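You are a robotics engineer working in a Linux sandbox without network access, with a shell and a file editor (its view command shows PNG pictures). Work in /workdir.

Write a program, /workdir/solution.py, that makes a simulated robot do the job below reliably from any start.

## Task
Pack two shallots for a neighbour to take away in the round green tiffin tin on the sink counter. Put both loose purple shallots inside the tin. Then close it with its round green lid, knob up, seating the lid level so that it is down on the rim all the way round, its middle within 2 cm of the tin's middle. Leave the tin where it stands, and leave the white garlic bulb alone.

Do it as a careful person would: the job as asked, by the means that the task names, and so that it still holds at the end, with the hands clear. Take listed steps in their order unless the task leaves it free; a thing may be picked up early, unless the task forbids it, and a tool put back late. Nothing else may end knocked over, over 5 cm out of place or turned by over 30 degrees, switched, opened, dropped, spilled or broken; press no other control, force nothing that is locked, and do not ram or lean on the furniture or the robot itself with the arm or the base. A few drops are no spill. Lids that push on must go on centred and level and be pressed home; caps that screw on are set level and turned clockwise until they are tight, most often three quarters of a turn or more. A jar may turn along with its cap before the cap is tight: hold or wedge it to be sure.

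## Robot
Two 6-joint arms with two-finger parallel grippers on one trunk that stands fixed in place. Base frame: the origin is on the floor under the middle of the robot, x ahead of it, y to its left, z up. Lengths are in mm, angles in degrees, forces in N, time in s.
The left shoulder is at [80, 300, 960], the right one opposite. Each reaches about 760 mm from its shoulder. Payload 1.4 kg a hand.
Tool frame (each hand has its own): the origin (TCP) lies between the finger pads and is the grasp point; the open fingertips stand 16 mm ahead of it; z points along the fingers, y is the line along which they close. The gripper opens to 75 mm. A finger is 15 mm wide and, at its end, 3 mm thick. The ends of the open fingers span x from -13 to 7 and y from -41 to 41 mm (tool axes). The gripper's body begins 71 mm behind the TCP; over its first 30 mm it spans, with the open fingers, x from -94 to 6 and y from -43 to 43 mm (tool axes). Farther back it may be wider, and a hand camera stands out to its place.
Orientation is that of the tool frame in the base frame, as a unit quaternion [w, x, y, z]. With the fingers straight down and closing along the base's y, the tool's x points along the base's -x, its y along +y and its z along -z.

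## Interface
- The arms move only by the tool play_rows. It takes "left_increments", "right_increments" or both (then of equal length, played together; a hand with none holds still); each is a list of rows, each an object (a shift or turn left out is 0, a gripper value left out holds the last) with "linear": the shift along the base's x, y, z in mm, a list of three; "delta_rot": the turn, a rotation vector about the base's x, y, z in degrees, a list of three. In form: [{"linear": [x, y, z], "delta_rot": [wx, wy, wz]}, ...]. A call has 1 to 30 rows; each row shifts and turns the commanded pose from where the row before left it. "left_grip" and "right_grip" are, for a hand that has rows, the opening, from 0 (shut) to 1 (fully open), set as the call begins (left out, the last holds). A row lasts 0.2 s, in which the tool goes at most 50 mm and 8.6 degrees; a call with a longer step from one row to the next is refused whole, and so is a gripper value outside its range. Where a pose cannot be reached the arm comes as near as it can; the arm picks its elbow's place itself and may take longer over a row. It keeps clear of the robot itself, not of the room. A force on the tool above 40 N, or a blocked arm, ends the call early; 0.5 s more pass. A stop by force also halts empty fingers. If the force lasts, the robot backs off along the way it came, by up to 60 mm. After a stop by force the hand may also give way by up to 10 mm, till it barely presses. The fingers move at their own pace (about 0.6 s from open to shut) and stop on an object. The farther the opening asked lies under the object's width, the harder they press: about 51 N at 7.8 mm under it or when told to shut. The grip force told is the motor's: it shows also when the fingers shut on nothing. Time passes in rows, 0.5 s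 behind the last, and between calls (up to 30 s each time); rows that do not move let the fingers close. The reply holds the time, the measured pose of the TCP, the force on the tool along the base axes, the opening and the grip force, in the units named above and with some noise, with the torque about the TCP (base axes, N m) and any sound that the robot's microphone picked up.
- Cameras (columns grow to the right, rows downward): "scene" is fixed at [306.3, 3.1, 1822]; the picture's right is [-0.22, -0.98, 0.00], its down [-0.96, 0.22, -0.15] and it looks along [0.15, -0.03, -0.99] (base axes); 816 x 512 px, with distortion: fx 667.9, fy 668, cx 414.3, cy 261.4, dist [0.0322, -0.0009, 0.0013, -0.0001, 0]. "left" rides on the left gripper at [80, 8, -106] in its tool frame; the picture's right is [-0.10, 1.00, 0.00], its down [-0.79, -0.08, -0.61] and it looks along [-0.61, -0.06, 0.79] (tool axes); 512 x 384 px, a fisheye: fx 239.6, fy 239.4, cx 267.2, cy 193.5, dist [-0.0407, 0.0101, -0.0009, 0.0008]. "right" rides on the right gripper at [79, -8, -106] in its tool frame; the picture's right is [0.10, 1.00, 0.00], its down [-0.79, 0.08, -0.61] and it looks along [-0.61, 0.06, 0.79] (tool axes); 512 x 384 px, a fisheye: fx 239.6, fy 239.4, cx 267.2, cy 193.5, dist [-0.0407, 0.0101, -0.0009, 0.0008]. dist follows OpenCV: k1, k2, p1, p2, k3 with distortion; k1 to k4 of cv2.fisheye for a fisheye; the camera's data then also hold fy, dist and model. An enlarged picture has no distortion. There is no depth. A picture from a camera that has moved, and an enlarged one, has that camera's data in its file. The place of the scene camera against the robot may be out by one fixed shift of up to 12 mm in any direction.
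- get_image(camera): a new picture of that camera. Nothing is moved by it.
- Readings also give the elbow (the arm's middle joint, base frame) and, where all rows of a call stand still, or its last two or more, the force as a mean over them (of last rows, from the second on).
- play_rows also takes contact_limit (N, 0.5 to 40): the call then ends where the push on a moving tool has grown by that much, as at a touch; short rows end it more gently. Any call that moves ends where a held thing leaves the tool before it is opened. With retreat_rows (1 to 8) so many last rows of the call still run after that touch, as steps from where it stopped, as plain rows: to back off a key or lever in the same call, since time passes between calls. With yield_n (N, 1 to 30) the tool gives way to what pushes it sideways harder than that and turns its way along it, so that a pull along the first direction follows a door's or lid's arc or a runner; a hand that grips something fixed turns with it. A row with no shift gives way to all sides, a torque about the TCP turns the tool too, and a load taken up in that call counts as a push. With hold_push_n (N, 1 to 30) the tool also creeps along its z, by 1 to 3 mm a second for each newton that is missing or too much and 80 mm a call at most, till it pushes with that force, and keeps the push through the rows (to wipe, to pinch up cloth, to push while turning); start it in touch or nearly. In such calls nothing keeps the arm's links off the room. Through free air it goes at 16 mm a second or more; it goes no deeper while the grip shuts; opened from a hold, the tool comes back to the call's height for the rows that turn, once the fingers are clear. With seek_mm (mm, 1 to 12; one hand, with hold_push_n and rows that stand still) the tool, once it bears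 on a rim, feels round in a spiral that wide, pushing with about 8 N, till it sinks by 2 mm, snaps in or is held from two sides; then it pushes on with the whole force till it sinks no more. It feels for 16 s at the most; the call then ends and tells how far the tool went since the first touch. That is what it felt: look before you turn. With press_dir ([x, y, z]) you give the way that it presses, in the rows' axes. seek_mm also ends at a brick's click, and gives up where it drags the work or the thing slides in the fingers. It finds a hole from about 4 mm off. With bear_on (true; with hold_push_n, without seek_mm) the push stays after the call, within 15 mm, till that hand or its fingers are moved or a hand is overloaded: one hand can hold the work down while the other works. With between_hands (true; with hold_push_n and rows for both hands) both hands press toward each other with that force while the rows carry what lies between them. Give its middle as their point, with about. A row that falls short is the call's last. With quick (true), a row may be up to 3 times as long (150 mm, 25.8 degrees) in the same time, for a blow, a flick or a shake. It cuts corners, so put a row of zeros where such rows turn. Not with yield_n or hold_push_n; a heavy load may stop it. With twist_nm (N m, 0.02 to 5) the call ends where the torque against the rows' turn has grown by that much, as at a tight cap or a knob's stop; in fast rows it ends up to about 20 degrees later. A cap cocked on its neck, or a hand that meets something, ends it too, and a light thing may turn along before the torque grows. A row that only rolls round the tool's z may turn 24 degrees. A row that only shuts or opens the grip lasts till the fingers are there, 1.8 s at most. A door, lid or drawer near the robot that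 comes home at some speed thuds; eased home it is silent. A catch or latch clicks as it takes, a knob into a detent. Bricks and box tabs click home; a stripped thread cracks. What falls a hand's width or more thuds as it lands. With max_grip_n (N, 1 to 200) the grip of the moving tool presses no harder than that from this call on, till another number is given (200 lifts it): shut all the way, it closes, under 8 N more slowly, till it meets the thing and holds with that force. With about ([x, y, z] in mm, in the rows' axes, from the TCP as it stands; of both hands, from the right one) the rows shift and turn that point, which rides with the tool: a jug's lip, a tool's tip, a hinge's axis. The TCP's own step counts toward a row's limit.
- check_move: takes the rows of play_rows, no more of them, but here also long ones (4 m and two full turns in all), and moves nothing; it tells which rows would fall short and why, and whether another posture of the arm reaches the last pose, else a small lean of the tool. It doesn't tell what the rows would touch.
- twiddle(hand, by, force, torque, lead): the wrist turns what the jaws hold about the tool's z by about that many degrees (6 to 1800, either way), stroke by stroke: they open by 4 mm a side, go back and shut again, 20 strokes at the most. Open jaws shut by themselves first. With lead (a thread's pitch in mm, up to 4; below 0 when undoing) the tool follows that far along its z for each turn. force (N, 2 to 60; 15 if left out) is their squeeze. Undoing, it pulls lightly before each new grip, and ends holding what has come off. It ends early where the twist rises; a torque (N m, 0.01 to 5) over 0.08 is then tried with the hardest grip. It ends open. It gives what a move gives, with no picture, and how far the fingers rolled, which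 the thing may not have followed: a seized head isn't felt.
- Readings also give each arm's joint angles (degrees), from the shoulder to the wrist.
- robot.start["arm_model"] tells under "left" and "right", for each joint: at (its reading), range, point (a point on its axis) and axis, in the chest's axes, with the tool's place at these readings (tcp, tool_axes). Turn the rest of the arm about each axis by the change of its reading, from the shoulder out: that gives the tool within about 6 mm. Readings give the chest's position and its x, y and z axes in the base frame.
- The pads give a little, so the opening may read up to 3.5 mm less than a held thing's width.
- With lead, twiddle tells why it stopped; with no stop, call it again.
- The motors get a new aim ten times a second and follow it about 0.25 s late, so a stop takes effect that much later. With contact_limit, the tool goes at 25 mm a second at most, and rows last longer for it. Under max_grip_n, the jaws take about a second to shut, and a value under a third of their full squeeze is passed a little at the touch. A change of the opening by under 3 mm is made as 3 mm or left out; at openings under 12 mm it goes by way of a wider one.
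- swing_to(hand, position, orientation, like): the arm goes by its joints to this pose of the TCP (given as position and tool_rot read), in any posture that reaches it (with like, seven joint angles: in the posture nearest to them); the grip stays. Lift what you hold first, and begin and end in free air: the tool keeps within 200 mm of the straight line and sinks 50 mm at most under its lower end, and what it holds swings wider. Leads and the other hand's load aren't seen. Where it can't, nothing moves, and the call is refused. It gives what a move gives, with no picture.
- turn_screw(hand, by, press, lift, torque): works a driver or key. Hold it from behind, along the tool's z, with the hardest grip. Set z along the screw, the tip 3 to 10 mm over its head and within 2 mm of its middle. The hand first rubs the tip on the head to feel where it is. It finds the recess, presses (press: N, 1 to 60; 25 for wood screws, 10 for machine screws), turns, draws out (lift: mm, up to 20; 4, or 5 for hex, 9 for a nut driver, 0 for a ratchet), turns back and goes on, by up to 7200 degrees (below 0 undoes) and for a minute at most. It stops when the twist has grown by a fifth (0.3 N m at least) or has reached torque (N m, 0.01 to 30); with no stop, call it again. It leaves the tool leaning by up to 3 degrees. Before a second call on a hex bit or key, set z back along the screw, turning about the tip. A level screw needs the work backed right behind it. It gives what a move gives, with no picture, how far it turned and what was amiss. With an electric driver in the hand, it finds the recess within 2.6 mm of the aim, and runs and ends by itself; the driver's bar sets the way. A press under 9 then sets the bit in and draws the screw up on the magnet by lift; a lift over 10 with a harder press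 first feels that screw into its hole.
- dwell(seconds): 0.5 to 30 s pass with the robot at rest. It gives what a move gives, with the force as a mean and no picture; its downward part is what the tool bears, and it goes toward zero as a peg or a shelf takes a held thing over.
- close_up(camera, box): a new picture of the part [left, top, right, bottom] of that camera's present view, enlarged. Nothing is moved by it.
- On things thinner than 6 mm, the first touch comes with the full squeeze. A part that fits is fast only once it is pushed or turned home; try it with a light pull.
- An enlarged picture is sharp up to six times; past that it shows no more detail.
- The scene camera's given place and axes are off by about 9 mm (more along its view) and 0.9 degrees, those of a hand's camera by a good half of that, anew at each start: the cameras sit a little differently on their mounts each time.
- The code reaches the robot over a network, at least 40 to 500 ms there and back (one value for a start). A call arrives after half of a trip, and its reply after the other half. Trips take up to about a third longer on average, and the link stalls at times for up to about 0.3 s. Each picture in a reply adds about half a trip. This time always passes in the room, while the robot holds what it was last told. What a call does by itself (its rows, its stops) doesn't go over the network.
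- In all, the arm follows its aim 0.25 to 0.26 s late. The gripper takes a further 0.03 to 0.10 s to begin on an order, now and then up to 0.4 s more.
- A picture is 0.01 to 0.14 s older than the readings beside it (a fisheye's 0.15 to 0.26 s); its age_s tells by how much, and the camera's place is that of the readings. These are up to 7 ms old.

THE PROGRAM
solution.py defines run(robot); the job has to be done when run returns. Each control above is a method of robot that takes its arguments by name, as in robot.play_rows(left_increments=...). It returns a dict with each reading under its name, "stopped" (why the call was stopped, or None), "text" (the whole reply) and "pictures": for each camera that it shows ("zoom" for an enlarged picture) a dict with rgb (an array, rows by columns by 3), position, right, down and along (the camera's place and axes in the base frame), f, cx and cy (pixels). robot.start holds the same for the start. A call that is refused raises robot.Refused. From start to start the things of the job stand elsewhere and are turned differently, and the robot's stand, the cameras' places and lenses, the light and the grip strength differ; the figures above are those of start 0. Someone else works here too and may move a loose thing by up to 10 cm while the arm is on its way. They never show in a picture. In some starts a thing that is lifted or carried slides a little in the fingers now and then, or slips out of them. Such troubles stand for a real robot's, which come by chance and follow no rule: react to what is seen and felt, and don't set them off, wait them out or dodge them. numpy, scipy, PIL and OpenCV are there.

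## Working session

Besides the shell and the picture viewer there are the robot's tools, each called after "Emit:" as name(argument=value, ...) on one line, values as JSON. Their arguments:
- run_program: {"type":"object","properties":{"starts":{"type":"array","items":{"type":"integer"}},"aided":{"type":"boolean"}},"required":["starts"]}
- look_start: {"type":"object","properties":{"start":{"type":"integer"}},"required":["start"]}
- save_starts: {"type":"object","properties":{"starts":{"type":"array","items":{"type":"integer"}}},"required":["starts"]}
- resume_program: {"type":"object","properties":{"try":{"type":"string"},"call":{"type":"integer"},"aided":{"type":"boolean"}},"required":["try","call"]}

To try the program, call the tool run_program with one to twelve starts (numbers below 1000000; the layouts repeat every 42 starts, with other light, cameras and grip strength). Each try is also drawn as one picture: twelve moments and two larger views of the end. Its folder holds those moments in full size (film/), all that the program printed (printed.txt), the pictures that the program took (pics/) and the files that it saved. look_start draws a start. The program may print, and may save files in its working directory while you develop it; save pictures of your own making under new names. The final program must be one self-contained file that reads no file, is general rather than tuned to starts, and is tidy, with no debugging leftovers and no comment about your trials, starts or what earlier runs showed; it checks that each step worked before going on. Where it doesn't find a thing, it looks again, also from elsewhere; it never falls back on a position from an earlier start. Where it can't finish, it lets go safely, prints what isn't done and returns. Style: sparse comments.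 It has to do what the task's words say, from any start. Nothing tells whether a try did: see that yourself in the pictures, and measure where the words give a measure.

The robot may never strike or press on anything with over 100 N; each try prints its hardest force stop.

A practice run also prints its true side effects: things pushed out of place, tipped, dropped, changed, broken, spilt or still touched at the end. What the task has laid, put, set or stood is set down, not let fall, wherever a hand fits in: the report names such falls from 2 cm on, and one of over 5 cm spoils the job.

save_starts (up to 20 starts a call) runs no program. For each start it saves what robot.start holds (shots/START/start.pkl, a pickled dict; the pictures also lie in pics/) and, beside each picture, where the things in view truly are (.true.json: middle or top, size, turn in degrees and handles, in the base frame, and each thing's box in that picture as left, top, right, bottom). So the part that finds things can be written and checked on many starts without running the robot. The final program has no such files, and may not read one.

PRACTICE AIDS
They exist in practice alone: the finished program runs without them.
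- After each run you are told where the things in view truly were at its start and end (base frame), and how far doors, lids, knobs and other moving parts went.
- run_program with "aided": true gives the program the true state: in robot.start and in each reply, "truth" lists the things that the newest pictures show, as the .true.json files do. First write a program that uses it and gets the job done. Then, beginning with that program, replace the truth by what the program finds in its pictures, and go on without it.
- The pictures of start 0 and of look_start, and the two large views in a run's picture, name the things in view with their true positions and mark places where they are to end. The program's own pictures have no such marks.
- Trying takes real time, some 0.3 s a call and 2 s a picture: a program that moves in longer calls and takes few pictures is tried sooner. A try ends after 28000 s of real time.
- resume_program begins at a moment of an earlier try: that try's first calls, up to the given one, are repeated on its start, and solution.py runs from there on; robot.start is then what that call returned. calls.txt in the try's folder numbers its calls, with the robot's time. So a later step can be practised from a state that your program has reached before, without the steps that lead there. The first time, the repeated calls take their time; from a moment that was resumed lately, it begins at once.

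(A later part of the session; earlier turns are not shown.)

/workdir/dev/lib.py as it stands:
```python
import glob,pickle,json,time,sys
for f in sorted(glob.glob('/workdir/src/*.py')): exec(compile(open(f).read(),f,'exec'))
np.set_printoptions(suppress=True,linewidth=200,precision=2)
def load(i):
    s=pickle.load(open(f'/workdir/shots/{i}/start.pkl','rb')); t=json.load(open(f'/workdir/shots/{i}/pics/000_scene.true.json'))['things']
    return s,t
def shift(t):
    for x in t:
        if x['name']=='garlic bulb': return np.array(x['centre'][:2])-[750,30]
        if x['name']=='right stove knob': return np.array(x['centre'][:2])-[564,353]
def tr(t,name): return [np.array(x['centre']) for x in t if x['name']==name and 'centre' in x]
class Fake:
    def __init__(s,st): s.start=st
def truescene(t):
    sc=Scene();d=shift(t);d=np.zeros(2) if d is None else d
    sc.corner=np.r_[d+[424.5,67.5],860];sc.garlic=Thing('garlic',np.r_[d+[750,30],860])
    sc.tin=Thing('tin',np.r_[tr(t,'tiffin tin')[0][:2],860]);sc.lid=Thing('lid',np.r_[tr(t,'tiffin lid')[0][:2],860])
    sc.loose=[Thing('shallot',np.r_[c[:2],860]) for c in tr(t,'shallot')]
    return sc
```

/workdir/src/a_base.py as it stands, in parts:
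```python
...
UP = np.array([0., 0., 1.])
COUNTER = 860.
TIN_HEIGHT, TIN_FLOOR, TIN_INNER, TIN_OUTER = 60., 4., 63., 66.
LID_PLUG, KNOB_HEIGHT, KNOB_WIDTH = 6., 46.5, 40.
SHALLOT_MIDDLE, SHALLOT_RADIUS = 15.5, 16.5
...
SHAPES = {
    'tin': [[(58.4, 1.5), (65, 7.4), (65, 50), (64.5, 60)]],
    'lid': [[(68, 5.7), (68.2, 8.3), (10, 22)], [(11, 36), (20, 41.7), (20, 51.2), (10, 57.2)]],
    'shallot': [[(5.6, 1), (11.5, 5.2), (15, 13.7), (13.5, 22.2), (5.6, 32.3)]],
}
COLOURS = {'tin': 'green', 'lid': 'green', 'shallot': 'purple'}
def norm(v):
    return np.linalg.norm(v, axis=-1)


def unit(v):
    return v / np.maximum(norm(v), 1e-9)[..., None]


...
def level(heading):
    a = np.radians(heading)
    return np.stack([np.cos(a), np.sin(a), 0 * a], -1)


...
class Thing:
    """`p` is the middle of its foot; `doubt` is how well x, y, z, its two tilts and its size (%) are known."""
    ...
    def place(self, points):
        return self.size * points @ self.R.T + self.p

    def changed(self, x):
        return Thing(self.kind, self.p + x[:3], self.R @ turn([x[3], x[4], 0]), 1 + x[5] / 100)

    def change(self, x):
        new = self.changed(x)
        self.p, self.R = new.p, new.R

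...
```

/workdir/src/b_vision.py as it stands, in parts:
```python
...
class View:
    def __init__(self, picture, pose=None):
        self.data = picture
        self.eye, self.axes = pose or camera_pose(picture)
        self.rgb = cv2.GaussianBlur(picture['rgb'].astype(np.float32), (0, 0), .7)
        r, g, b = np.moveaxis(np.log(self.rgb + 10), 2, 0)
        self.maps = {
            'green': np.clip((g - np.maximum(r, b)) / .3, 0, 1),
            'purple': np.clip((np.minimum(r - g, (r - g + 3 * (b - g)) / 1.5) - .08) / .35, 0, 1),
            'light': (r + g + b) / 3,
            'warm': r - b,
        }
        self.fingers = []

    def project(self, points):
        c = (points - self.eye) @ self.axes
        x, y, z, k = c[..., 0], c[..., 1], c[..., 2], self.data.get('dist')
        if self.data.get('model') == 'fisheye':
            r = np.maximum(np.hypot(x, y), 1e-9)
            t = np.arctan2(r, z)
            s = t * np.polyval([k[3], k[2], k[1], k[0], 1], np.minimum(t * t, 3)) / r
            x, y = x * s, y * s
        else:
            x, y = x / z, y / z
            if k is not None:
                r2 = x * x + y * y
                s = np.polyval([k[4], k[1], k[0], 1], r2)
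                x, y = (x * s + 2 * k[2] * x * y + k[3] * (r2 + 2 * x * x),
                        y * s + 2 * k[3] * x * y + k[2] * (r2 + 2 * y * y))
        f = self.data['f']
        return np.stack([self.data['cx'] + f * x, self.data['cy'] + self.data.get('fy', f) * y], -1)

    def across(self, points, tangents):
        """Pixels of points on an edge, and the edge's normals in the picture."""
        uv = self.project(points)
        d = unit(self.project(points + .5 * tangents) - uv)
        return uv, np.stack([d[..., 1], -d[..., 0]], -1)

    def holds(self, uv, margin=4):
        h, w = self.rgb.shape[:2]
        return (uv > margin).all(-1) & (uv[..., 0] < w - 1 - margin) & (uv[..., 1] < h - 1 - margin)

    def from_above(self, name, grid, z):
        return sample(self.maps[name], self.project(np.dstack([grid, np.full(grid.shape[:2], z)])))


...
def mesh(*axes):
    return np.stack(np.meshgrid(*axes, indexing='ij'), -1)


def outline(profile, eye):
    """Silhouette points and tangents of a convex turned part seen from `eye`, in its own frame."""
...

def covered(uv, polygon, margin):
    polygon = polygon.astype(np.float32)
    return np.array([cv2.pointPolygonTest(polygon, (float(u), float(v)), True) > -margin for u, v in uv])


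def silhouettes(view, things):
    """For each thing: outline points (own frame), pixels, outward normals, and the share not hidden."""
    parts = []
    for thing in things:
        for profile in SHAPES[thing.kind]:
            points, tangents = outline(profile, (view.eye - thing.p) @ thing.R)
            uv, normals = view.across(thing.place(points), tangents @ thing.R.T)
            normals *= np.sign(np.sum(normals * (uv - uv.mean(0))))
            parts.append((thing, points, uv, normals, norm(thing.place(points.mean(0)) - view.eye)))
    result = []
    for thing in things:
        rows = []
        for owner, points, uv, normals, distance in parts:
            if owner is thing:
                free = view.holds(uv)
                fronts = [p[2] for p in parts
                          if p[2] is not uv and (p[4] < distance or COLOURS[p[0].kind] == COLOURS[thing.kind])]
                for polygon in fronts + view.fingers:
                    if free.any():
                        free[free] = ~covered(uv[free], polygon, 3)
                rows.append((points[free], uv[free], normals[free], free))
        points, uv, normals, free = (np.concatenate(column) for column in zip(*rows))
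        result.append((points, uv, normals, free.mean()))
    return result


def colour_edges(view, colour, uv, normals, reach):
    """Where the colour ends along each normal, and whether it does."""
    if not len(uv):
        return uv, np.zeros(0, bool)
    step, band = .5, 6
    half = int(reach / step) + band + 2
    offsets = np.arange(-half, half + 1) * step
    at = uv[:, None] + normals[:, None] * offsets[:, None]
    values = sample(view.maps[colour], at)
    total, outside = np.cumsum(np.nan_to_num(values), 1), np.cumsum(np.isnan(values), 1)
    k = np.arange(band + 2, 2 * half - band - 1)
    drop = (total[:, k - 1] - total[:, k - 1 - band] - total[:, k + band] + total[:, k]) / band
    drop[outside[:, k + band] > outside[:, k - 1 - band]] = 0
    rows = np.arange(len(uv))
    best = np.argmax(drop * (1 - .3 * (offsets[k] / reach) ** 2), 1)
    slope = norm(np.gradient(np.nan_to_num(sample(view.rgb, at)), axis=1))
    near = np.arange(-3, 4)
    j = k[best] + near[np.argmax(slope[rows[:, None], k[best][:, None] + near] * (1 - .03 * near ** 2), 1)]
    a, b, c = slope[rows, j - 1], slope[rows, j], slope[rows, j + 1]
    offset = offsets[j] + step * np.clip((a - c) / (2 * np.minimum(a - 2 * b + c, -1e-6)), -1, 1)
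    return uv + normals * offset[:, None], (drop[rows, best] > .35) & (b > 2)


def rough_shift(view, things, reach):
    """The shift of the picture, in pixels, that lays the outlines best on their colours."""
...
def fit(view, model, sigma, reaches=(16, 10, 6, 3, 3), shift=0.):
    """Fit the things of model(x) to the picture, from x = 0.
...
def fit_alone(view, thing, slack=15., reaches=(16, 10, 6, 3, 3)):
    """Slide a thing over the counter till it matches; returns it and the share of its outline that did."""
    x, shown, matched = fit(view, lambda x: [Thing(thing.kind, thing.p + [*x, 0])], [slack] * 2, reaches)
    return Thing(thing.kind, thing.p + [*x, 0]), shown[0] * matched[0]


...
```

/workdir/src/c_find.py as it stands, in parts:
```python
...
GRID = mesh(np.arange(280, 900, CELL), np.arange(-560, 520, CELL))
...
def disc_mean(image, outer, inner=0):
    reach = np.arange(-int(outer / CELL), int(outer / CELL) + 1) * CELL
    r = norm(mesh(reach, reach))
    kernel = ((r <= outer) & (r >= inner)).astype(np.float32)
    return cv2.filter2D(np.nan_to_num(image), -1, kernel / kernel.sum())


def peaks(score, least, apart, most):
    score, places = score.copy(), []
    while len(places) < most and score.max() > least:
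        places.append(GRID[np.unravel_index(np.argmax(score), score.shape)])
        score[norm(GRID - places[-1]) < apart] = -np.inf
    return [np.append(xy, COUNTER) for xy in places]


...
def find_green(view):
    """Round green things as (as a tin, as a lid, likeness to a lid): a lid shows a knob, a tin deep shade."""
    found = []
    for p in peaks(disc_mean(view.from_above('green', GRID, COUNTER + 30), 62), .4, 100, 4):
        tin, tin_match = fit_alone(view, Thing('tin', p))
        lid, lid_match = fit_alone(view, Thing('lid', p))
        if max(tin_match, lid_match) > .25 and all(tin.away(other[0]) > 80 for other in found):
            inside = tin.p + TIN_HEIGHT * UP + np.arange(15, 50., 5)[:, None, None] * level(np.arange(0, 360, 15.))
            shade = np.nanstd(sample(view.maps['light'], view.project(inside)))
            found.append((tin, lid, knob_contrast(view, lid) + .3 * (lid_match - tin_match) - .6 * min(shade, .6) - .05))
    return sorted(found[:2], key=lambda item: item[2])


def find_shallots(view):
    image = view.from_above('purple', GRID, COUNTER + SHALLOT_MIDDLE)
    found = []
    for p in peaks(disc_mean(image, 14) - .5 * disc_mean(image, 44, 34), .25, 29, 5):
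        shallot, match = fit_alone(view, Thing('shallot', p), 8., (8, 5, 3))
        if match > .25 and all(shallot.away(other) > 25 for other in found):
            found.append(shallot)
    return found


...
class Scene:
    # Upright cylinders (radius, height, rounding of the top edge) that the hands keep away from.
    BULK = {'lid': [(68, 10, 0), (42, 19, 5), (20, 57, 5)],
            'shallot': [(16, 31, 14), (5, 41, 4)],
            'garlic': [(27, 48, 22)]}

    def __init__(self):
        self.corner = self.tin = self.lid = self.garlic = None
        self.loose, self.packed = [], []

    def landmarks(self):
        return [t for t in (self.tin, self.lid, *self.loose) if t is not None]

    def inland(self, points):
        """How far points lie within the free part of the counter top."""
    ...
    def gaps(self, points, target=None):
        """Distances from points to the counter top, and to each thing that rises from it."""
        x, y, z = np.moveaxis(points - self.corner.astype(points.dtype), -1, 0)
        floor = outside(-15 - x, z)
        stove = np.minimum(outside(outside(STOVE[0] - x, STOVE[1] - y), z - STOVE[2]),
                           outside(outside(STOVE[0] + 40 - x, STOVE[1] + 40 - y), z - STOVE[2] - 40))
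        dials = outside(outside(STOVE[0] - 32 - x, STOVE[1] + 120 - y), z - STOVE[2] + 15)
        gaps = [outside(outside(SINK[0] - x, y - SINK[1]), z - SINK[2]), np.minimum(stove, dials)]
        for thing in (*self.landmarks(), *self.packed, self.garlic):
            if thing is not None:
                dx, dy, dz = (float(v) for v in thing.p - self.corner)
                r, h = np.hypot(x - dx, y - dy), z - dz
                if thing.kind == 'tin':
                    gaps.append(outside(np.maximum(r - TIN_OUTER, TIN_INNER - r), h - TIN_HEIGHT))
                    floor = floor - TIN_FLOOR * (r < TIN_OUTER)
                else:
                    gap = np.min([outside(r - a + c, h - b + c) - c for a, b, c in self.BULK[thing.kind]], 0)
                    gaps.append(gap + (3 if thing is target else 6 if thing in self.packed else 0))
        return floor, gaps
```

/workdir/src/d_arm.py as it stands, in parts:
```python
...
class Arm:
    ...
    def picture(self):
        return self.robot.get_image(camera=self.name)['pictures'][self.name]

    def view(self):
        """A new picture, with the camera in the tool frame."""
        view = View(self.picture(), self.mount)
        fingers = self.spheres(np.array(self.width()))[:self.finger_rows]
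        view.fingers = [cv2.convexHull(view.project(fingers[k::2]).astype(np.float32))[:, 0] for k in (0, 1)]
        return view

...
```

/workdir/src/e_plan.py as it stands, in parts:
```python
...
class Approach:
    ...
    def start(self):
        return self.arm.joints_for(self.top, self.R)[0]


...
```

View /tmp/m.jpg

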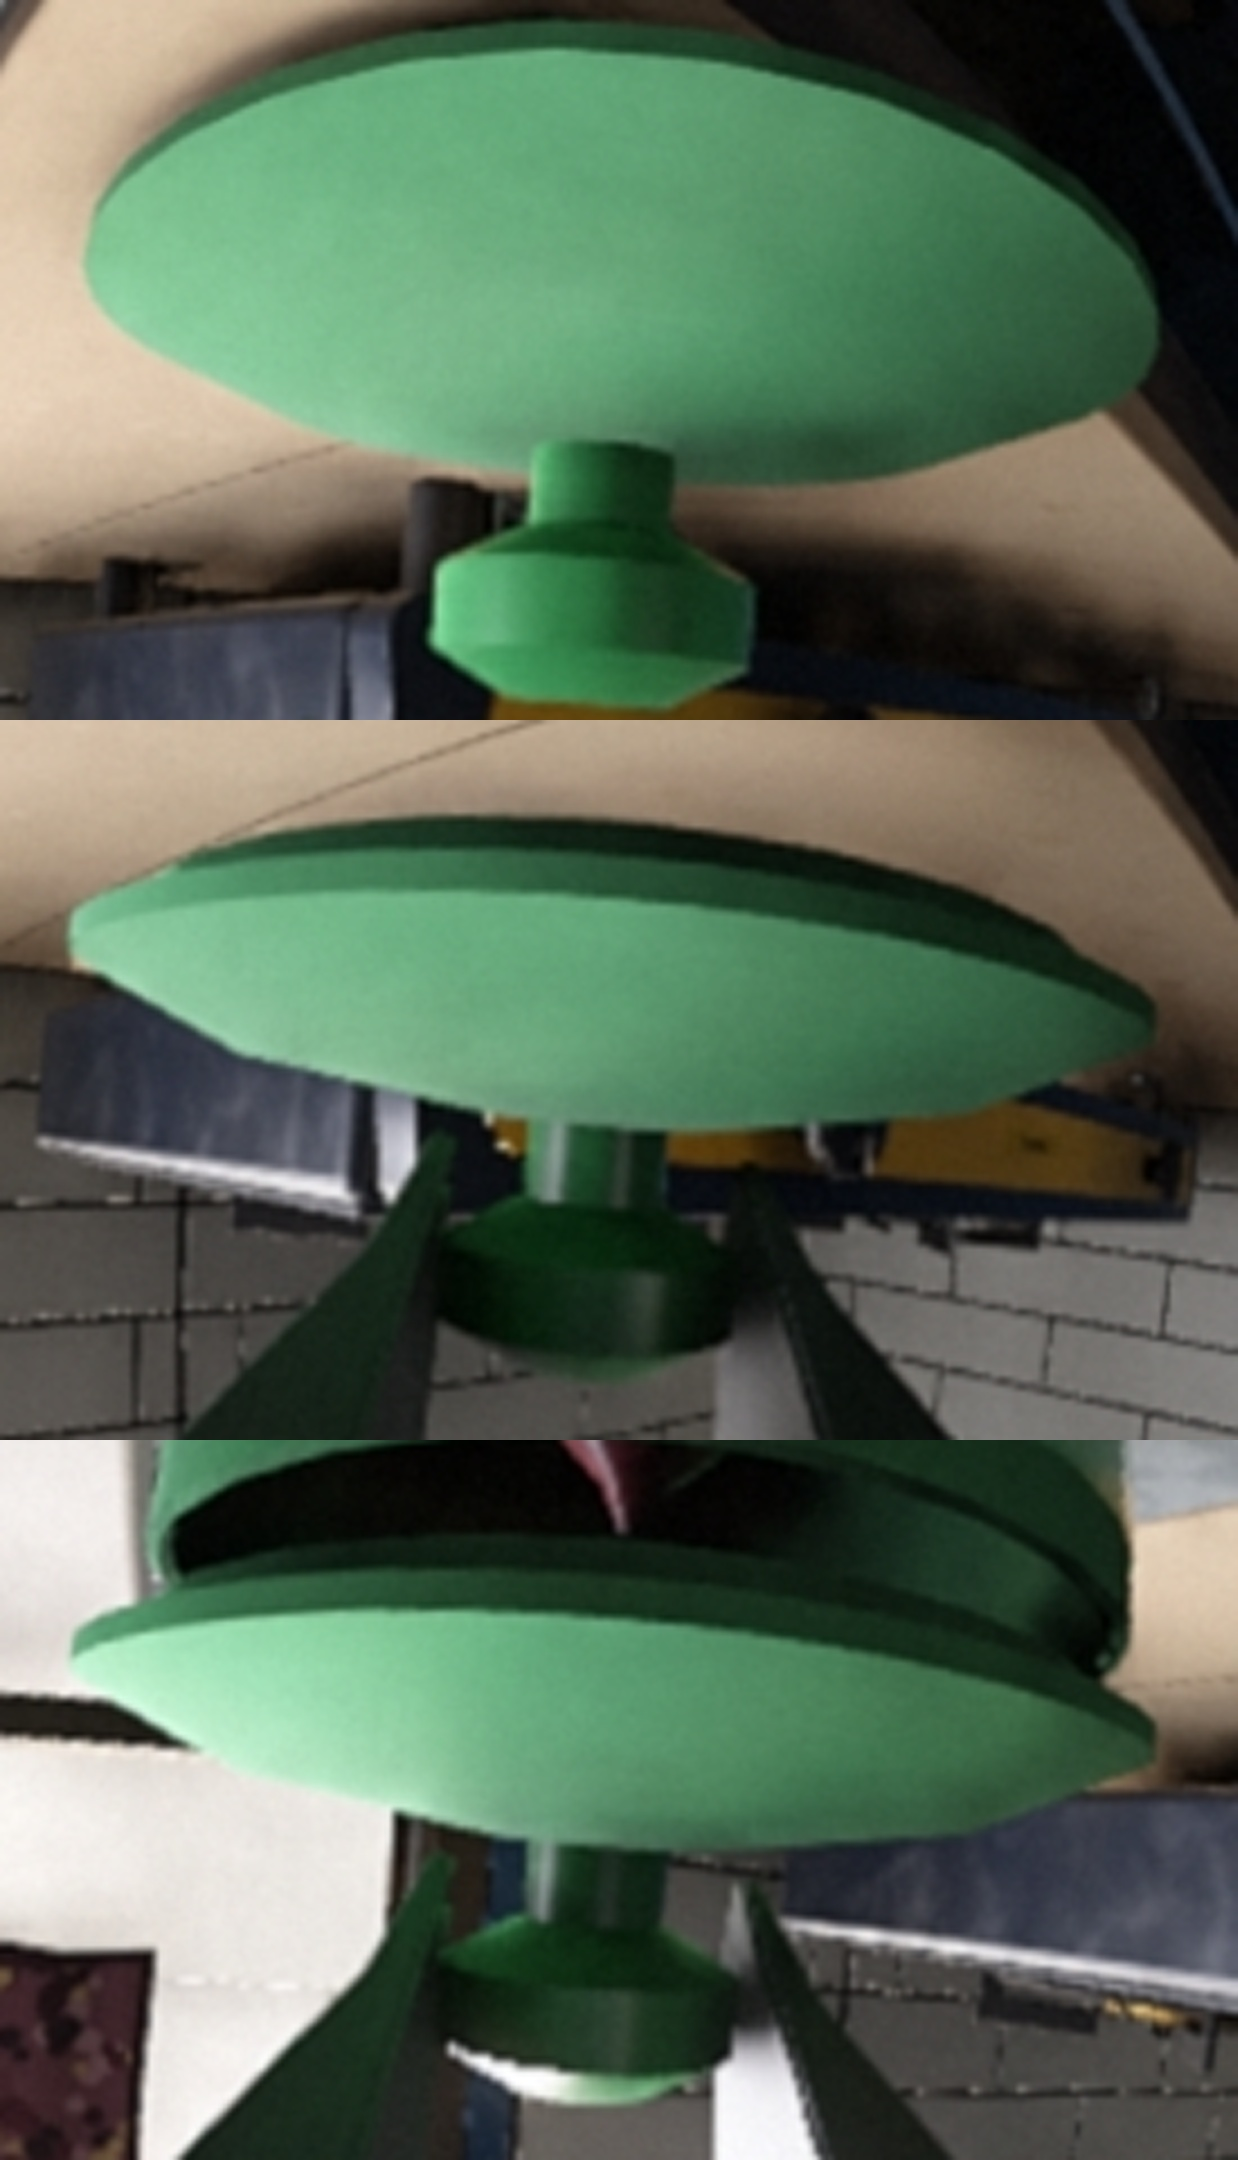

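```bash
cd /workdir; python3 - <<'E'
import cv2,numpy as np,glob,json
# image circle
ims=[cv2.imread(f).astype(float).mean(2) for f in glob.glob('runs/008_start0/pics/*_right.png')]
m=np.max(ims,0)
yy,xx=np.mgrid[:384,:512]
for f in ['runs/008_start0/pics/114_right.json','runs/007_start1/pics/005_right.json','runs/007_start4/pics/005_right.json','runs/007_start22/pics/005_right.json','runs/007_start1/pics/025_left.json']:
    j=json.load(open(f)); print(j['f'],j['cx'],j['cy'],j['dist'])
    ims=[cv2.imread(g).astype(float).mean(2) for g in glob.glob(f.rsplit('/',1)[0]+'/*_'+f.split('_')[-1][:-5]+'.png')]
    m=np.max(ims,0)
    r=np.hypot(xx-j['cx'],yy-j['cy'])
    for s in (xx<256,xx>256):
        print([int(m[s&(r>=a)&(r<a+2)].mean()) for a in range(248,270,2)])
    k=j['dist']
    print([ (a,round(j['f']*np.radians(a)*np.polyval([k[3],k[2],k[1],k[0],1],np.radians(a)**2),1)) for a in (62,63,64,65)])
E
python3 - <<'E'
import pickle,numpy as np
yy,xx=np.mgrid[:384,:512]
for i in range(0,60,3):
    s=pickle.load(open(f'/workdir/shots/{i}/start.pkl','rb'))
    out=[]
    for h in ('left','right'):
        j=s['pictures'][h]; m=j['rgb'].mean(2); r=np.hypot(xx-j['cx'],yy-j['cy'])
        prof=np.array([np.percentile(m[(r>=a)&(r<a+1)],90) for a in range(235,285)])
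        e=235+np.argmin(np.diff(prof))+1
        out.append((round(j['f']),round(j['cx']),round(j['cy']),int(e),round(e/j['f'],3)))
    print(i,out)
E
```

```text
239.6 267.2 193.5 [-0.0407, 0.0101, -0.0009, 0.0008]
[247, 247, 248, 247, 248, 173, 7, 1, 1, 2, 1]
[176, 177, 178, 177, 175, 112, 5, 2, 2, 2, 2]
[(62, np.float64(250.5)), (63, np.float64(254.4)), (64, np.float64(258.3)), (65, np.float64(262.2))]
239.6 267.2 193.5 [-0.0407, 0.0101, -0.0009, 0.0008]
[244, 244, 245, 245, 246, 163, 4, 2, 3, 3, 3]
[114, 115, 117, 119, 120, 72, 3, 2, 2, 2, 3]
[(62, np.float64(250.5)), (63, np.float64(254.4)), (64, np.float64(258.3)), (65, np.float64(262.2))]
239.6 267.2 193.5 [-0.0407, 0.0101, -0.0009, 0.0008]
[215, 214, 217, 219, 223, 140, 1, 2, 2, 2, 2]
[111, 113, 114, 116, 116, 65, 2, 2, 2, 2, 2]
[(62, np.float64(250.5)), (63, np.float64(254.4)), (64, np.float64(258.3)), (65, np.float64(262.2))]
239.6 267.2 193.5 [-0.0407, 0.0101, -0.0009, 0.0008]
[239, 238, 237, 236, 234, 171, 37, 1, 1, 1, 1]
[113, 115, 116, 116, 115, 80, 13, 1, 1, 1, 1]
[(62, np.float64(250.5)), (63, np.float64(254.4)), (64, np.float64(258.3)), (65, np.float64(262.2))]
239.6 267.2 193.5 [-0.0407, 0.0101, -0.0009, 0.0008]
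[128, 123, 121, 118, 124, 83, 2, 1, 1, 1, 1]
[183, 183, 182, 183, 184, 115, 3, 1, 1, 1, 1]
[(62, np.float64(250.5)), (63, np.float64(254.4)), (64, np.float64(258.3)), (65, np.float64(262.2))]
0 [(240, 267, 194, 259, np.float64(1.081)), (240, 267, 194, 260, np.float64(1.085))]
3 [(240, 267, 194, 259, np.float64(1.081)), (240, 267, 194, 259, np.float64(1.081))]
6 [(240, 267, 194, 259, np.float64(1.081)), (240, 267, 194, 259, np.float64(1.081))]
9 [(240, 267, 194, 260, np.float64(1.085)), (240, 267, 194, 260, np.float64(1.085))]
12 [(240, 267, 194, 259, np.float64(1.081)), (240, 267, 194, 259, np.float64(1.081))]
15 [(240, 267, 194, 259, np.float64(1.081)), (240, 267, 194, 259, np.float64(1.081))]
18 [(240, 267, 194, 259, np.float64(1.081)), (240, 267, 194, 259, np.float64(1.081))]
21 [(240, 267, 194, 259, np.float64(1.081)), (240, 267, 194, 259, np.float64(1.081))]
24 [(240, 267, 194, 260, np.float64(1.085)), (240, 267, 194, 260, np.float64(1.085))]
27 [(240, 267, 194, 259, np.float64(1.081)), (240, 267, 194, 260, np.float64(1.085))]
30 [(240, 267, 194, 259, np.float64(1.081)), (240, 267, 194, 259, np.float64(1.081))]
33 [(240, 267, 194, 260, np.float64(1.085)), (240, 267, 194, 259, np.float64(1.081))]
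36 [(240, 267, 194, 259, np.float64(1.081)), (240, 267, 194, 260, np.float64(1.085))]
39 [(240, 267, 194, 259, np.float64(1.081)), (240, 267, 194, 259, np.float64(1.081))]
42 [(240, 267, 194, 259, np.float64(1.081)), (240, 267, 194, 259, np.float64(1.081))]
45 [(240, 267, 194, 259, np.float64(1.081)), (240, 267, 194, 259, np.float64(1.081))]
48 [(240, 267, 194, 259, np.float64(1.081)), (240, 267, 194, 259, np.float64(1.081))]
51 [(240, 267, 194, 259, np.float64(1.081)), (240, 267, 194, 260, np.float64(1.085))]
54 [(240, 267, 194, 259, np.float64(1.081)), (240, 267, 194, 259, np.float64(1.081))]
57 [(240, 267, 194, 259, np.float64(1.081)), (240, 267, 194, 260, np.float64(1.085))]
```

```bash
cd /workdir; python3 - <<'E'
import re
p='src/b_vision.py'; s=open(p).read()
s=s.replace("""        r, g, b = np.moveaxis(np.log(self.rgb + 10), 2, 0)
""","""        self.middle = np.array([picture['cx'], picture['cy']])
        self.circle = 1.07 * picture['f'] if picture.get('model') == 'fisheye' else np.inf
        self.rgb[norm(mesh(*map(np.arange, self.rgb.shape[:2]))[..., ::-1] - self.middle) > self.circle] = np.nan
        r, g, b = np.moveaxis(np.log(self.rgb + 10), 2, 0)
""")
s=s.replace("""        f = self.data['f']
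        return np.stack([self.data['cx'] + f * x, self.data['cy'] + self.data.get('fy', f) * y], -1)
""","""        f = self.data['f']
        return self.middle + np.stack([f * x, self.data.get('fy', f) * y], -1)
""")
s=s.replace("""        h, w = self.rgb.shape[:2]
        return (uv > margin).all(-1) & (uv[..., 0] < w - 1 - margin) & (uv[..., 1] < h - 1 - margin)
""","""        framed = (uv > margin) & (uv < np.array(self.rgb.shape[1::-1]) - 1 - margin)
        return framed.all(-1) & (norm(uv - self.middle) < self.circle - margin)
""")
open(p,'w').write(s)
E
cat >> dev/lib.py <<'E'
def pic(path):
    j=json.load(open(path+'.json')); j['rgb']=cv2.imread(path+'.png')[...,::-1].copy(); return j
def draw(view,things,k=2):
    o = cv2.resize((255 * (view.data['rgb'] / 255.) ** .7).astype(np.uint8), None, fx=k, fy=k, interpolation=cv2.INTER_CUBIC)
    for t, (_, uv, n, _) in zip(things, silhouettes(view, things)):
        at, ok = colour_edges(view, COLOURS[t.kind], uv, n, 3)
        for u, a, g in zip(uv, at, ok):
            cv2.circle(o, tuple(((u + .5) * k).astype(int).tolist()), 1, (255, 255, 0) if g and norm(a - u) < 1.5 else (255, 0, 0), -1)
    return o[...,::-1]
E
cat > dev/v1.py <<'E'
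exec(open('/workdir/dev/lib.py').read())
import os
# collect lid views
SHAPES['lid']=[[(58,0),(58,6)],[(68,6),(68,9.5),(45,17.5),(10,22)],[(10,36),(20,41.5),(20,51.5),(10,57)]]
items=[]
for n,lp,tp in [(98,(482,104,860),None),(103,(482,104,860),None),(107,(482,104,860),None),(114,(479,101,918.5),None),(117,(558,-106,959.5),1),(122,(557,-113,940.5),1),(128,(557,-113,926.5),1),(18,(482,104,860),None),(14,(482,104,860),None),(58,(482,104,860),None)]:
    f=glob.glob(f'runs/008_start0/pics/{n:03d}_*.png')[0][:-4]
    items.append((f,lp))
for st in (0,1,4,22):
    s,t=load(st); c=tr(t,'tiffin lid')[0]
    for f in sorted(glob.glob(f'runs/007_start{st}/pics/*t.png')): items.append((f[:-4],(c[0],c[1],860)))
data=[];ims=[]
for f,lp in items:
    v=View(pic(f)); lid=Thing('lid',lp)
    d=norm(v.eye-lid.p)
    if d>300 or silhouettes(v,[lid])[0][3]<.4: continue
    sh=rough_shift(v,[lid],64)
    x,shown,m=fit(v,lambda x:[lid.changed(x)],[20,20,20,6,6,.01],(20,14,10,6,4,3,3),sh)
    lid.change(x); print(f,round(d),x,shown,m)
    if m[0]>.4 and shown[0]>.5: data.append((f,lid)); ims.append(draw(v,[lid],1))
pickle.dump([(f,l.p,l.R) for f,l in data],open('/tmp/lids.pkl','wb'))
while len(ims)%4: ims.append(ims[0]*0)
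cv2.imwrite('/tmp/m.jpg',np.vstack([np.hstack(ims[r:r+4]) for r in range(0,len(ims),4)]))
E
python3 dev/v1.py
```

```text
runs/008_start0/pics/107_right 144 [ 0.97 15.12 18.14  3.91 -3.82 -0.  ] [np.float64(0.6146788990825688)] [np.float64(0.7910447761194029)]
runs/008_start0/pics/114_right 137 [-2.62 13.96 18.77  1.16 -0.89 -0.  ] [np.float64(0.6238532110091743)] [np.float64(0.6029411764705882)]
runs/008_start0/pics/117_right 142 [ 1.17  3.24 15.22 -1.23  1.12  0.  ] [np.float64(0.6192660550458715)] [np.float64(0.4)]
runs/008_start0/pics/122_right 141 [ 8.9   7.08 15.78  1.   -4.8  -0.  ] [np.float64(0.5825688073394495)] [np.float64(0.28346456692913385)]
runs/008_start0/pics/128_right 141 [ 1.45  3.5  15.08 -1.63 -0.42 -0.  ] [np.float64(0.6192660550458715)] [np.float64(0.4148148148148148)]
runs/007_start0/pics/040_left 256 [ 4.69 -0.8   7.5  -0.1   0.01  0.  ] [np.float64(0.44036697247706424)] [np.float64(0.875)]
runs/007_start0/pics/045_left 273 [ 3.17  1.    6.92 -0.04  0.22  0.  ] [np.float64(0.44495412844036697)] [np.float64(0.9072164948453608)]
runs/007_start1/pics/035_left 287 [-3.84  0.49  2.11 -1.19  0.3   0.  ] [np.float64(0.42201834862385323)] [np.float64(1.0)]
runs/007_start4/pics/041_left 274 [-3.43  9.32 -4.95  1.69  3.89 -0.  ] [np.float64(0.44036697247706424)] [np.float64(0.8229166666666666)]
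runs/007_start22/pics/019_right 261 [15.93  7.34 10.08  1.67  1.49 -0.  ] [np.float64(0.4036697247706422)] [np.float64(0.9886363636363636)]
runs/007_start22/pics/034_left 239 [ 3.56 -6.51 16.5  -0.75 -2.98  0.  ] [np.float64(0.44954128440366975)] [np.float64(0.8469387755102041)]
```

View /tmp/m.jpg

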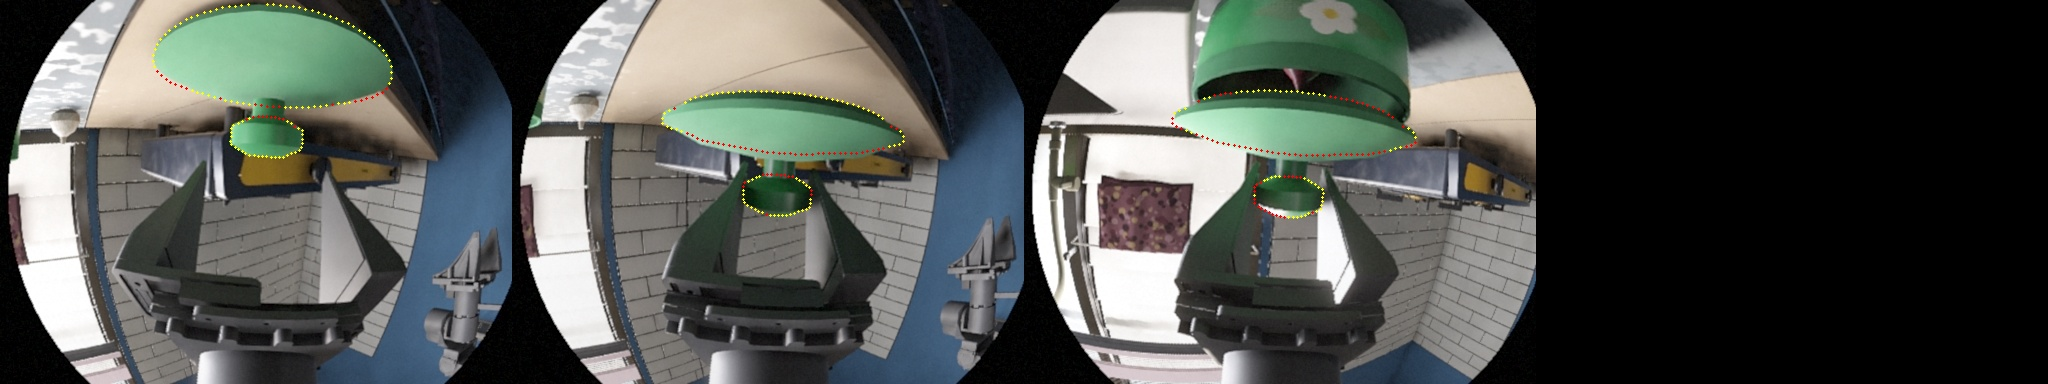

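```bash
cd /workdir; cat > dev/v2.py <<'E'
exec(open('/workdir/dev/lib.py').read())
from scipy.optimize import least_squares
def shape(a):
    return [[(a[0],0),(a[0],a[1])],[(68,a[1]),(68,a[2]),(a[3],a[4]),(a[5],a[6]),(5,a[7])],[(a[8],a[9]),(a[10],a[11]),(a[10],a[12]),(a[13],57)]]
a0=np.array([58,6,9.5,46,18,24,22.5,24,10,36,20,41.5,51.5,10.])
sa=np.array([3,1,1,6,4,6,4,4,3,3,.5,3,3,3.])
items=[('runs/008_start0/pics/%03d_right'%n,lp,tp) for n,lp,tp in [(103,(482,104,860),None),(107,(482,104,860),None),(114,(479,101,918.5),None),(117,(558,-106,959.5),1),(122,(557,-113,940.5),1),(128,(557,-113,926.5),1)]]
items+=[('runs/007_start0/pics/040_left',(482,104,860),None),('runs/007_start0/pics/045_left',(482,104,860),None)]
SHAPES['lid']=shape(a0)
V=[];L=[]
for f,lp,tp in items:
    v=View(pic(f)); lid=Thing('lid',np.array(lp)+([0,12,16] if '008' in f else 0))
    sh=rough_shift(v,[lid],40)
    x,shown,m=fit(v,lambda x:[lid.changed(x)],[20,20,20,6,6,.01],(20,14,10,6,4,3,3),sh)
    lid.change(x); V.append(v); L.append(lid)
def dense(profile,eye):
    ring=level(np.arange(0,360,2.))
    pts=np.concatenate([r*ring+z*UP for r,z in profile]); rays=pts-eye
    w=unit(unit(rays).mean(0));u=unit(np.cross(w,[.3,.9,.1]))
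    flat=np.stack([rays@u,rays@np.cross(w,u)],1)/(rays@w)[:,None]
    from scipy.spatial import ConvexHull
    h=pts[ConvexHull(flat).vertices]; g=np.roll(h,-1,0)
    return np.stack([h,h*.75+g*.25,(h+g)/2,h*.25+g*.75],1).reshape(-1,3)
def sd(poly,t):
    a=poly;b=np.roll(poly,-1,0);d=b-a
    s=np.clip(((t[:,None]-a)*d).sum(-1)/np.maximum((d*d).sum(-1),1e-12),0,1)
    e=t[:,None]-(a+s[...,None]*d);k=norm(e).argmin(1);e=e[np.arange(len(t)),k];d=d[k]
    area=np.sign(np.sum(a[:,0]*b[:,1]-a[:,1]*b[:,0]))
    return (e[:,0]*d[:,1]-e[:,1]*d[:,0])/norm(d)*area
a=a0.copy()
for reach in (7,5,3,3):
    SHAPES['lid']=shape(a);T=[]
    for v,l in zip(V,L):
        pts=[]
        for prof in SHAPES['lid']:
            p=dense(prof,(v.eye-l.p)@l.R); uv=v.project(l.place(p))
            arc=np.r_[0,np.cumsum(norm(np.diff(uv,axis=0)))]; at=np.arange(0,arc[-1],3.)
            uv=np.stack([np.interp(at,arc,uv[:,0]),np.interp(at,arc,uv[:,1])],1)
            d=unit(np.roll(uv,-1,0)-np.roll(uv,1,0));n=np.stack([d[:,1],-d[:,0]],1);n*=np.sign(np.sum(n*(uv-uv.mean(0))))
            pts.append((uv,n))
        tt=[]
        for k,(uv,n) in enumerate(pts):
            ok=v.holds(uv)
            for j,(o,_) in enumerate(pts):
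                if j!=k: ok&=~covered(uv,o,0)
            t,g=colour_edges(v,'green',uv[ok],n[ok],reach); tt.append(t[g])
        T.append(np.concatenate(tt))
    def one(a,v,l,t):
        return np.min([sd(v.project(l.place(dense(p,(v.eye-l.p)@l.R))),t) for p in shape(a)],0)
    def res(z):
        return np.concatenate([one(z[:14],v,l.changed(np.r_[x,0]),t) for v,l,t,x in zip(V,L,T,z[14:].reshape(-1,5))]+[(z[:14]-a0)/sa])
    from scipy.sparse import lil_matrix
    S=np.zeros((sum(map(len,T))+14,14+5*len(V)));S[:,:14]=1;r=0
    for k,t in enumerate(T): S[r:r+len(t),14+5*k:19+5*k]=1;r+=len(t)
    def jac(z):
        r0=res(z);J=np.zeros(S.shape)
        for i in range(14): e=0*z;e[i]=.02;J[:,i]=(res(z+e)-r0)/.02
        for i in range(5):
            e=0*z;e[14+i::5]=.02;d=(res(z+e)-r0)/.02
            for k in range(len(V)): J[:,14+5*k+i]=d*S[:,14+5*k+i]
        return J
    o=least_squares(res,np.r_[a,np.zeros(5*len(V))],jac,loss='cauchy',f_scale=max(.5,reach/5),max_nfev=8)
    a=o.x[:14]
    for l,x in zip(L,o.x[14:].reshape(-1,5)): l.change(np.r_[x,0])
    print(a,np.median(np.abs(o.fun)),flush=True)
SHAPES['lid']=shape(a)
for v,l in zip(V,L): print(l.p,l.R[:,2]*57.3,'eye',(v.eye-l.p)@l.R)
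ims=[draw(v,[l],3)[:750,400:1300] for v,l in zip(V,L)][:6]
cv2.imwrite('/tmp/m.jpg',np.vstack([np.hstack(ims[r:r+2]) for r in range(0,len(ims),2)]))
E
time python3 dev/v2.py
```

```text
[58.94  4.96  8.01 46.56 18.91 24.04 22.49 26.72 12.58 36.62 19.9  40.94 50.61  9.77] 0.25291924501189333
[58.95  4.93  7.98 46.47 18.92 24.   22.5  26.54 12.49 36.49 19.86 40.85 50.48  9.9 ] 0.24553239300855934
[59.03  4.91  7.88 46.49 18.81 24.   22.5  26.34 12.92 36.52 19.83 40.85 50.31 10.  ] 0.21698651496438712
[58.95  4.97  7.85 46.53 18.75 24.   22.5  26.36 12.88 36.41 19.83 40.85 50.33  9.97] 0.20337736718421823
[483.11 121.24 878.15] [-2.45 -2.57 57.19] eye [-94.94 -97.27  82.14]
[482.48 118.84 877.96] [-2.85 -2.84 57.16] eye [-96.76 -95.8   55.73]
[476.53 115.14 938.38] [-1.51 -1.78 57.25] eye [-97.74 -99.66  21.42]
[ 559.75 -102.41  974.92] [ 1.04  1.24 57.28] eye [-128.96  -53.59   21.2 ]
[ 559.66 -108.48  955.09] [ 0.07  1.1  57.29] eye [-129.17  -53.79   22.12]
[ 559.44 -108.5   941.86] [-0.67  1.36 57.28] eye [-129.18  -53.54   21.98]
[486.74 103.17 868.92] [-0.15  0.14 57.3 ] eye [-183.28   32.83  171.35]
[485.18 105.02 868.37] [-0.04  0.07 57.3 ] eye [-204.55    9.17  176.3 ]
real	1m20.296s
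user	1m16.668s
sys	0m6.072s
```

View /tmp/m.jpg

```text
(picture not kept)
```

```bash
cd /workdir; mkdir -p bak/c2 && cp src/* bak/c2/; python3 - <<'E'
def sub(p,a,b):
    s=open(p).read(); assert s.count(a)==1,(p,a,s.count(a)); open(p,'w').write(s.replace(a,b))
p='src/a_base.py'
sub(p,"LID_PLUG, KNOB_HEIGHT, KNOB_WIDTH = 6., 46.5, 40.","LID_RADIUS, LID_PLUG, KNOB_HEIGHT, KNOB_WIDTH = 68., 5.5, 46., 40.\nSEAT = (TIN_HEIGHT - LID_PLUG) * UP")
sub(p,"""    'lid': [[(68, 5.7), (68.2, 8.3), (10, 22)], [(11, 36), (20, 41.7), (20, 51.2), (10, 57.2)]],
""","""    'lid': [[(68, 5.5), (68, 8.4), (46.5, 19.3), (5, 26.8)], [(12.9, 36.9), (19.9, 41.3), (19.9, 50.8), (10, 57.4)],
            [(59, .5), (59, 5.5)], [(10, 26), (10, 36)]],
""")
p='src/b_vision.py'
s=open(p).read()
a=s.index("def silhouettes"); b=s.index("def colour_edges")
s=s[:a]+'''def silhouettes(view, things):
    """For each thing: outline points (own frame), pixels, outward normals, and the share not hidden."""
    parts = []
    for thing in things:
        for profile in SHAPES[thing.kind]:
            points, tangents = outline(profile, (view.eye - thing.p) @ thing.R)
            uv, normals = view.across(thing.place(points), tangents @ thing.R.T)
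            normals *= np.sign(np.sum(normals * (uv - uv.mean(0))))
            parts.append((thing, points, uv, normals, norm(thing.place(points.mean(0)) - view.eye)))
    result = []
    for thing in things:
        own, rows = [part for part in parts if part[0] is thing], []
        for _, points, uv, normals, distance in own:
            outer = ~covered(uv, [p[2] for p in own if p[2] is not uv], 1)
            fronts = [p[2] for p in parts
                      if p[0] is not thing and (p[4] < distance or COLOURS[p[0].kind] == COLOURS[thing.kind])]
            free = outer & view.holds(uv)
            free[free] = ~covered(uv[free], fronts + view.fingers, 3)
            rows.append((points[free], uv[free], normals[free], free[outer]))
        points, uv, normals, free = (np.concatenate(column) for column in zip(*rows))
        result.append((points, uv, normals, free.mean()))
    return result


'''+s[b:]
a=s.index("def covered"); b=s.index("def silhouettes")
s=s[:a]+'''def covered(uv, polygons, margin):
    polygons = [polygon.astype(np.float32) for polygon in polygons]
    return np.array([any(cv2.pointPolygonTest(polygon, point, True) > -margin for polygon in polygons)
                     for point in uv.tolist()], bool)


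'''+s[b:]
open(p,'w').write(s)
p='src/c_find.py'
sub(p,"""    for p in peaks(disc_mean(view.from_above('green', GRID, COUNTER + 30), 62), .4, 100, 4):
        tin, tin_match = fit_alone(view, Thing('tin', p))
        lid, lid_match = fit_alone(view, Thing('lid', p))
""","""    low, middle, high = (view.from_above('green', GRID, COUNTER + z) for z in (7, 30, 57))
    as_tin, as_lid = disc_mean(np.minimum(low, high), 64), disc_mean(low, LID_RADIUS)
    for p in peaks(disc_mean(middle, 62), .4, 100, 4):
        astray = (norm(GRID - p[:2]) / 300) ** 2
        tin, tin_match = fit_alone(view, Thing('tin', summit(as_tin - 5 * astray)))
        lid, lid_match = fit_alone(view, Thing('lid', summit(as_lid - 5 * astray)))
""")
sub(p,"""def peaks(score, least, apart, most):
    score, places = score.copy(), []
    while len(places) < most and score.max() > least:
        places.append(GRID[np.unravel_index(np.argmax(score), score.shape)])
        score[norm(GRID - places[-1]) < apart] = -np.inf
    return [np.append(xy, COUNTER) for xy in places]
""","""def summit(score):
    return np.append(GRID[np.unravel_index(np.argmax(score), score.shape)], COUNTER)


def peaks(score, least, apart, most):
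    score, places = score.copy(), []
    while len(places) < most and score.max() > least:
        places.append(summit(score))
        score[norm(GRID - places[-1][:2]) < apart] = -np.inf
    return places
""")
sub(p,"def find_shallots(view):",'''def find_lid_by(view, tin):
    """Roughly where a lid lies that may overlap the tin."""
    green = np.minimum(view.from_above('green', GRID, tin.p[2] + 55), .6) - .3
    return Thing('lid', summit(disc_mean(green * (norm(GRID - tin.p[:2]) > TIN_OUTER), LID_RADIUS)))


def find_shallots(view):''')
sub(p,"""    BULK = {'lid': [(68, 10, 0), (42, 19, 5), (20, 57, 5)],""","""    BULK = {'lid': [(68, 10, 0), (53, 20, 8), (30, 25, 4), (20, 57, 5)],""")
sub(p,"""                dx, dy, dz = (float(v) for v in thing.p - self.corner)
                r, h = np.hypot(x - dx, y - dy), z - dz
""","""                x, y, h = np.moveaxis((points - thing.p.astype(points.dtype)) @ thing.R.astype(points.dtype), -1, 0)
                r = np.hypot(x, y)
""")
sub(p,"""gaps.append(gap + (3 if thing is target else 6 if thing in self.packed else 0))""","""gaps.append(gap + (self.LEEWAY[thing.kind] if thing is target else 6 * (thing in self.packed)))""")
sub(p,"""            'garlic': [(27, 48, 22)]}
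""","""            'garlic': [(27, 48, 22)]}
    LEEWAY = {'shallot': 3, 'lid': 10}
""")
E
cat dev/u1.py dev/u2.py; grep -n "" runs/008_start0/calls.txt | cut -c1-110 | sed -n '1,40p'
```

```text
from lib import *
G={'tin':[],'lid':[],'x':[]};S={'ok':[],'x':[]};t0=time.time()
for i in range(60):
    s,t=load(i);v=View(s['pictures']['scene'])
    tin,lid=tr(t,'tiffin tin')[0],tr(t,'tiffin lid')[0];n=0
    for a,am,b,bm,c,sp in find_green(v):
        k='tin' if norm((a.p-tin)[:2])<45 else 'lid' if norm((b.p-lid)[:2])<45 else 'x'
        G[k].append((i,am,bm,c,*((a.p-tin)[:2] if k=='tin' else (b.p-lid)[:2])))
    for a,m,sc in find_shallots(v):
        k='ok' if any(norm((a.p-q)[:2])<45 for q in tr(t,'shallot')) else 'x';n+=k=='ok'
        S[k].append((i,m,sc,*a.p[:2]))
    if n!=2: print('start',i,'shallots',n,len(tr(t,'shallot')))
print(time.time()-t0)
for k,g in list(G.items())+list(S.items()):
    g=np.array(g);print(k,len(g))
    if len(g): print(np.percentile(g,[0,3,10,50,90,97,100],axis=0) if k!='x' else g)
from lib import *
ims=[];L=[]
g=mesh(np.arange(-95,95,2.),np.arange(-95,95,2.))
for i in range(60):
    s,t=load(i);v=View(s['pictures']['scene'])
    tin,lid=tr(t,'tiffin tin')[0],tr(t,'tiffin lid')[0]
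    for a,am,b,bm,c in find_green(v):
        k='tin' if norm((a.p-tin)[:2])<45 else 'lid' if norm((b.p-lid)[:2])<45 else 'x'
        im=np.nan_to_num(sample(v.rgb,v.project(np.dstack([g+a.p[:2],np.full(g.shape[:2],920)])))).astype(np.uint8)
        im=cv2.resize(im,(120,120));cv2.putText(im,f'{i} {c:.2f}',(2,12),0,.4,(255,0,0),1)
        L.append((k,c,im))
L.sort(key=lambda r:(r[0],r[1]))
ims=[r[2] for r in L][:120]
cv2.imwrite('/tmp/a.png',np.vstack([np.hstack(ims[r:r+15]) for r in range(0,120,15)])[...,::-1])
1:1 2.0 s play_rows
2:2 2.2 s get_image
3:3 5.6 s play_rows
4:4 5.8 s get_image
5:5 8.5 s play_rows
6:6 8.7 s get_image
7:7 12.1 s play_rows
8:8 12.3 s get_image
9:9 13.1 s get_image
10:10 19.6 s play_rows
11:11 19.8 s get_image
12:12 26.0 s play_rows
13:13 30.1 s play_rows
14:14 30.3 s get_image
15:15 34.6 s play_rows
16:16 43.7 s play_rows
17:17 43.9 s get_image
18:18 46.1 s play_rows
19:19 48.2 s play_rows
20:20 49.5 s play_rows
21:21 49.8 s get_image
22:22 51.7 s play_rows
23:23 53.8 s play_rows
24:24 58.3 s play_rows
25:25 60.4 s play_rows
26:26 62.5 s play_rows
27:27 67.1 s play_rows
28:28 67.3 s get_image
29:29 69.2 s play_rows
30:30 70.5 s play_rows
31:31 71.8 s play_rows
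32:32 74.5 s play_rows
33:33 75.8 s play_rows
34:34 77.3 s play_rows
35:35 79.8 s play_rows
36:36 81.5 s play_rows
37:37 83.6 s play_rows
38:38 86.0 s play_rows
39:39 87.7 s play_rows
40:40 93.0 s play_rows
```

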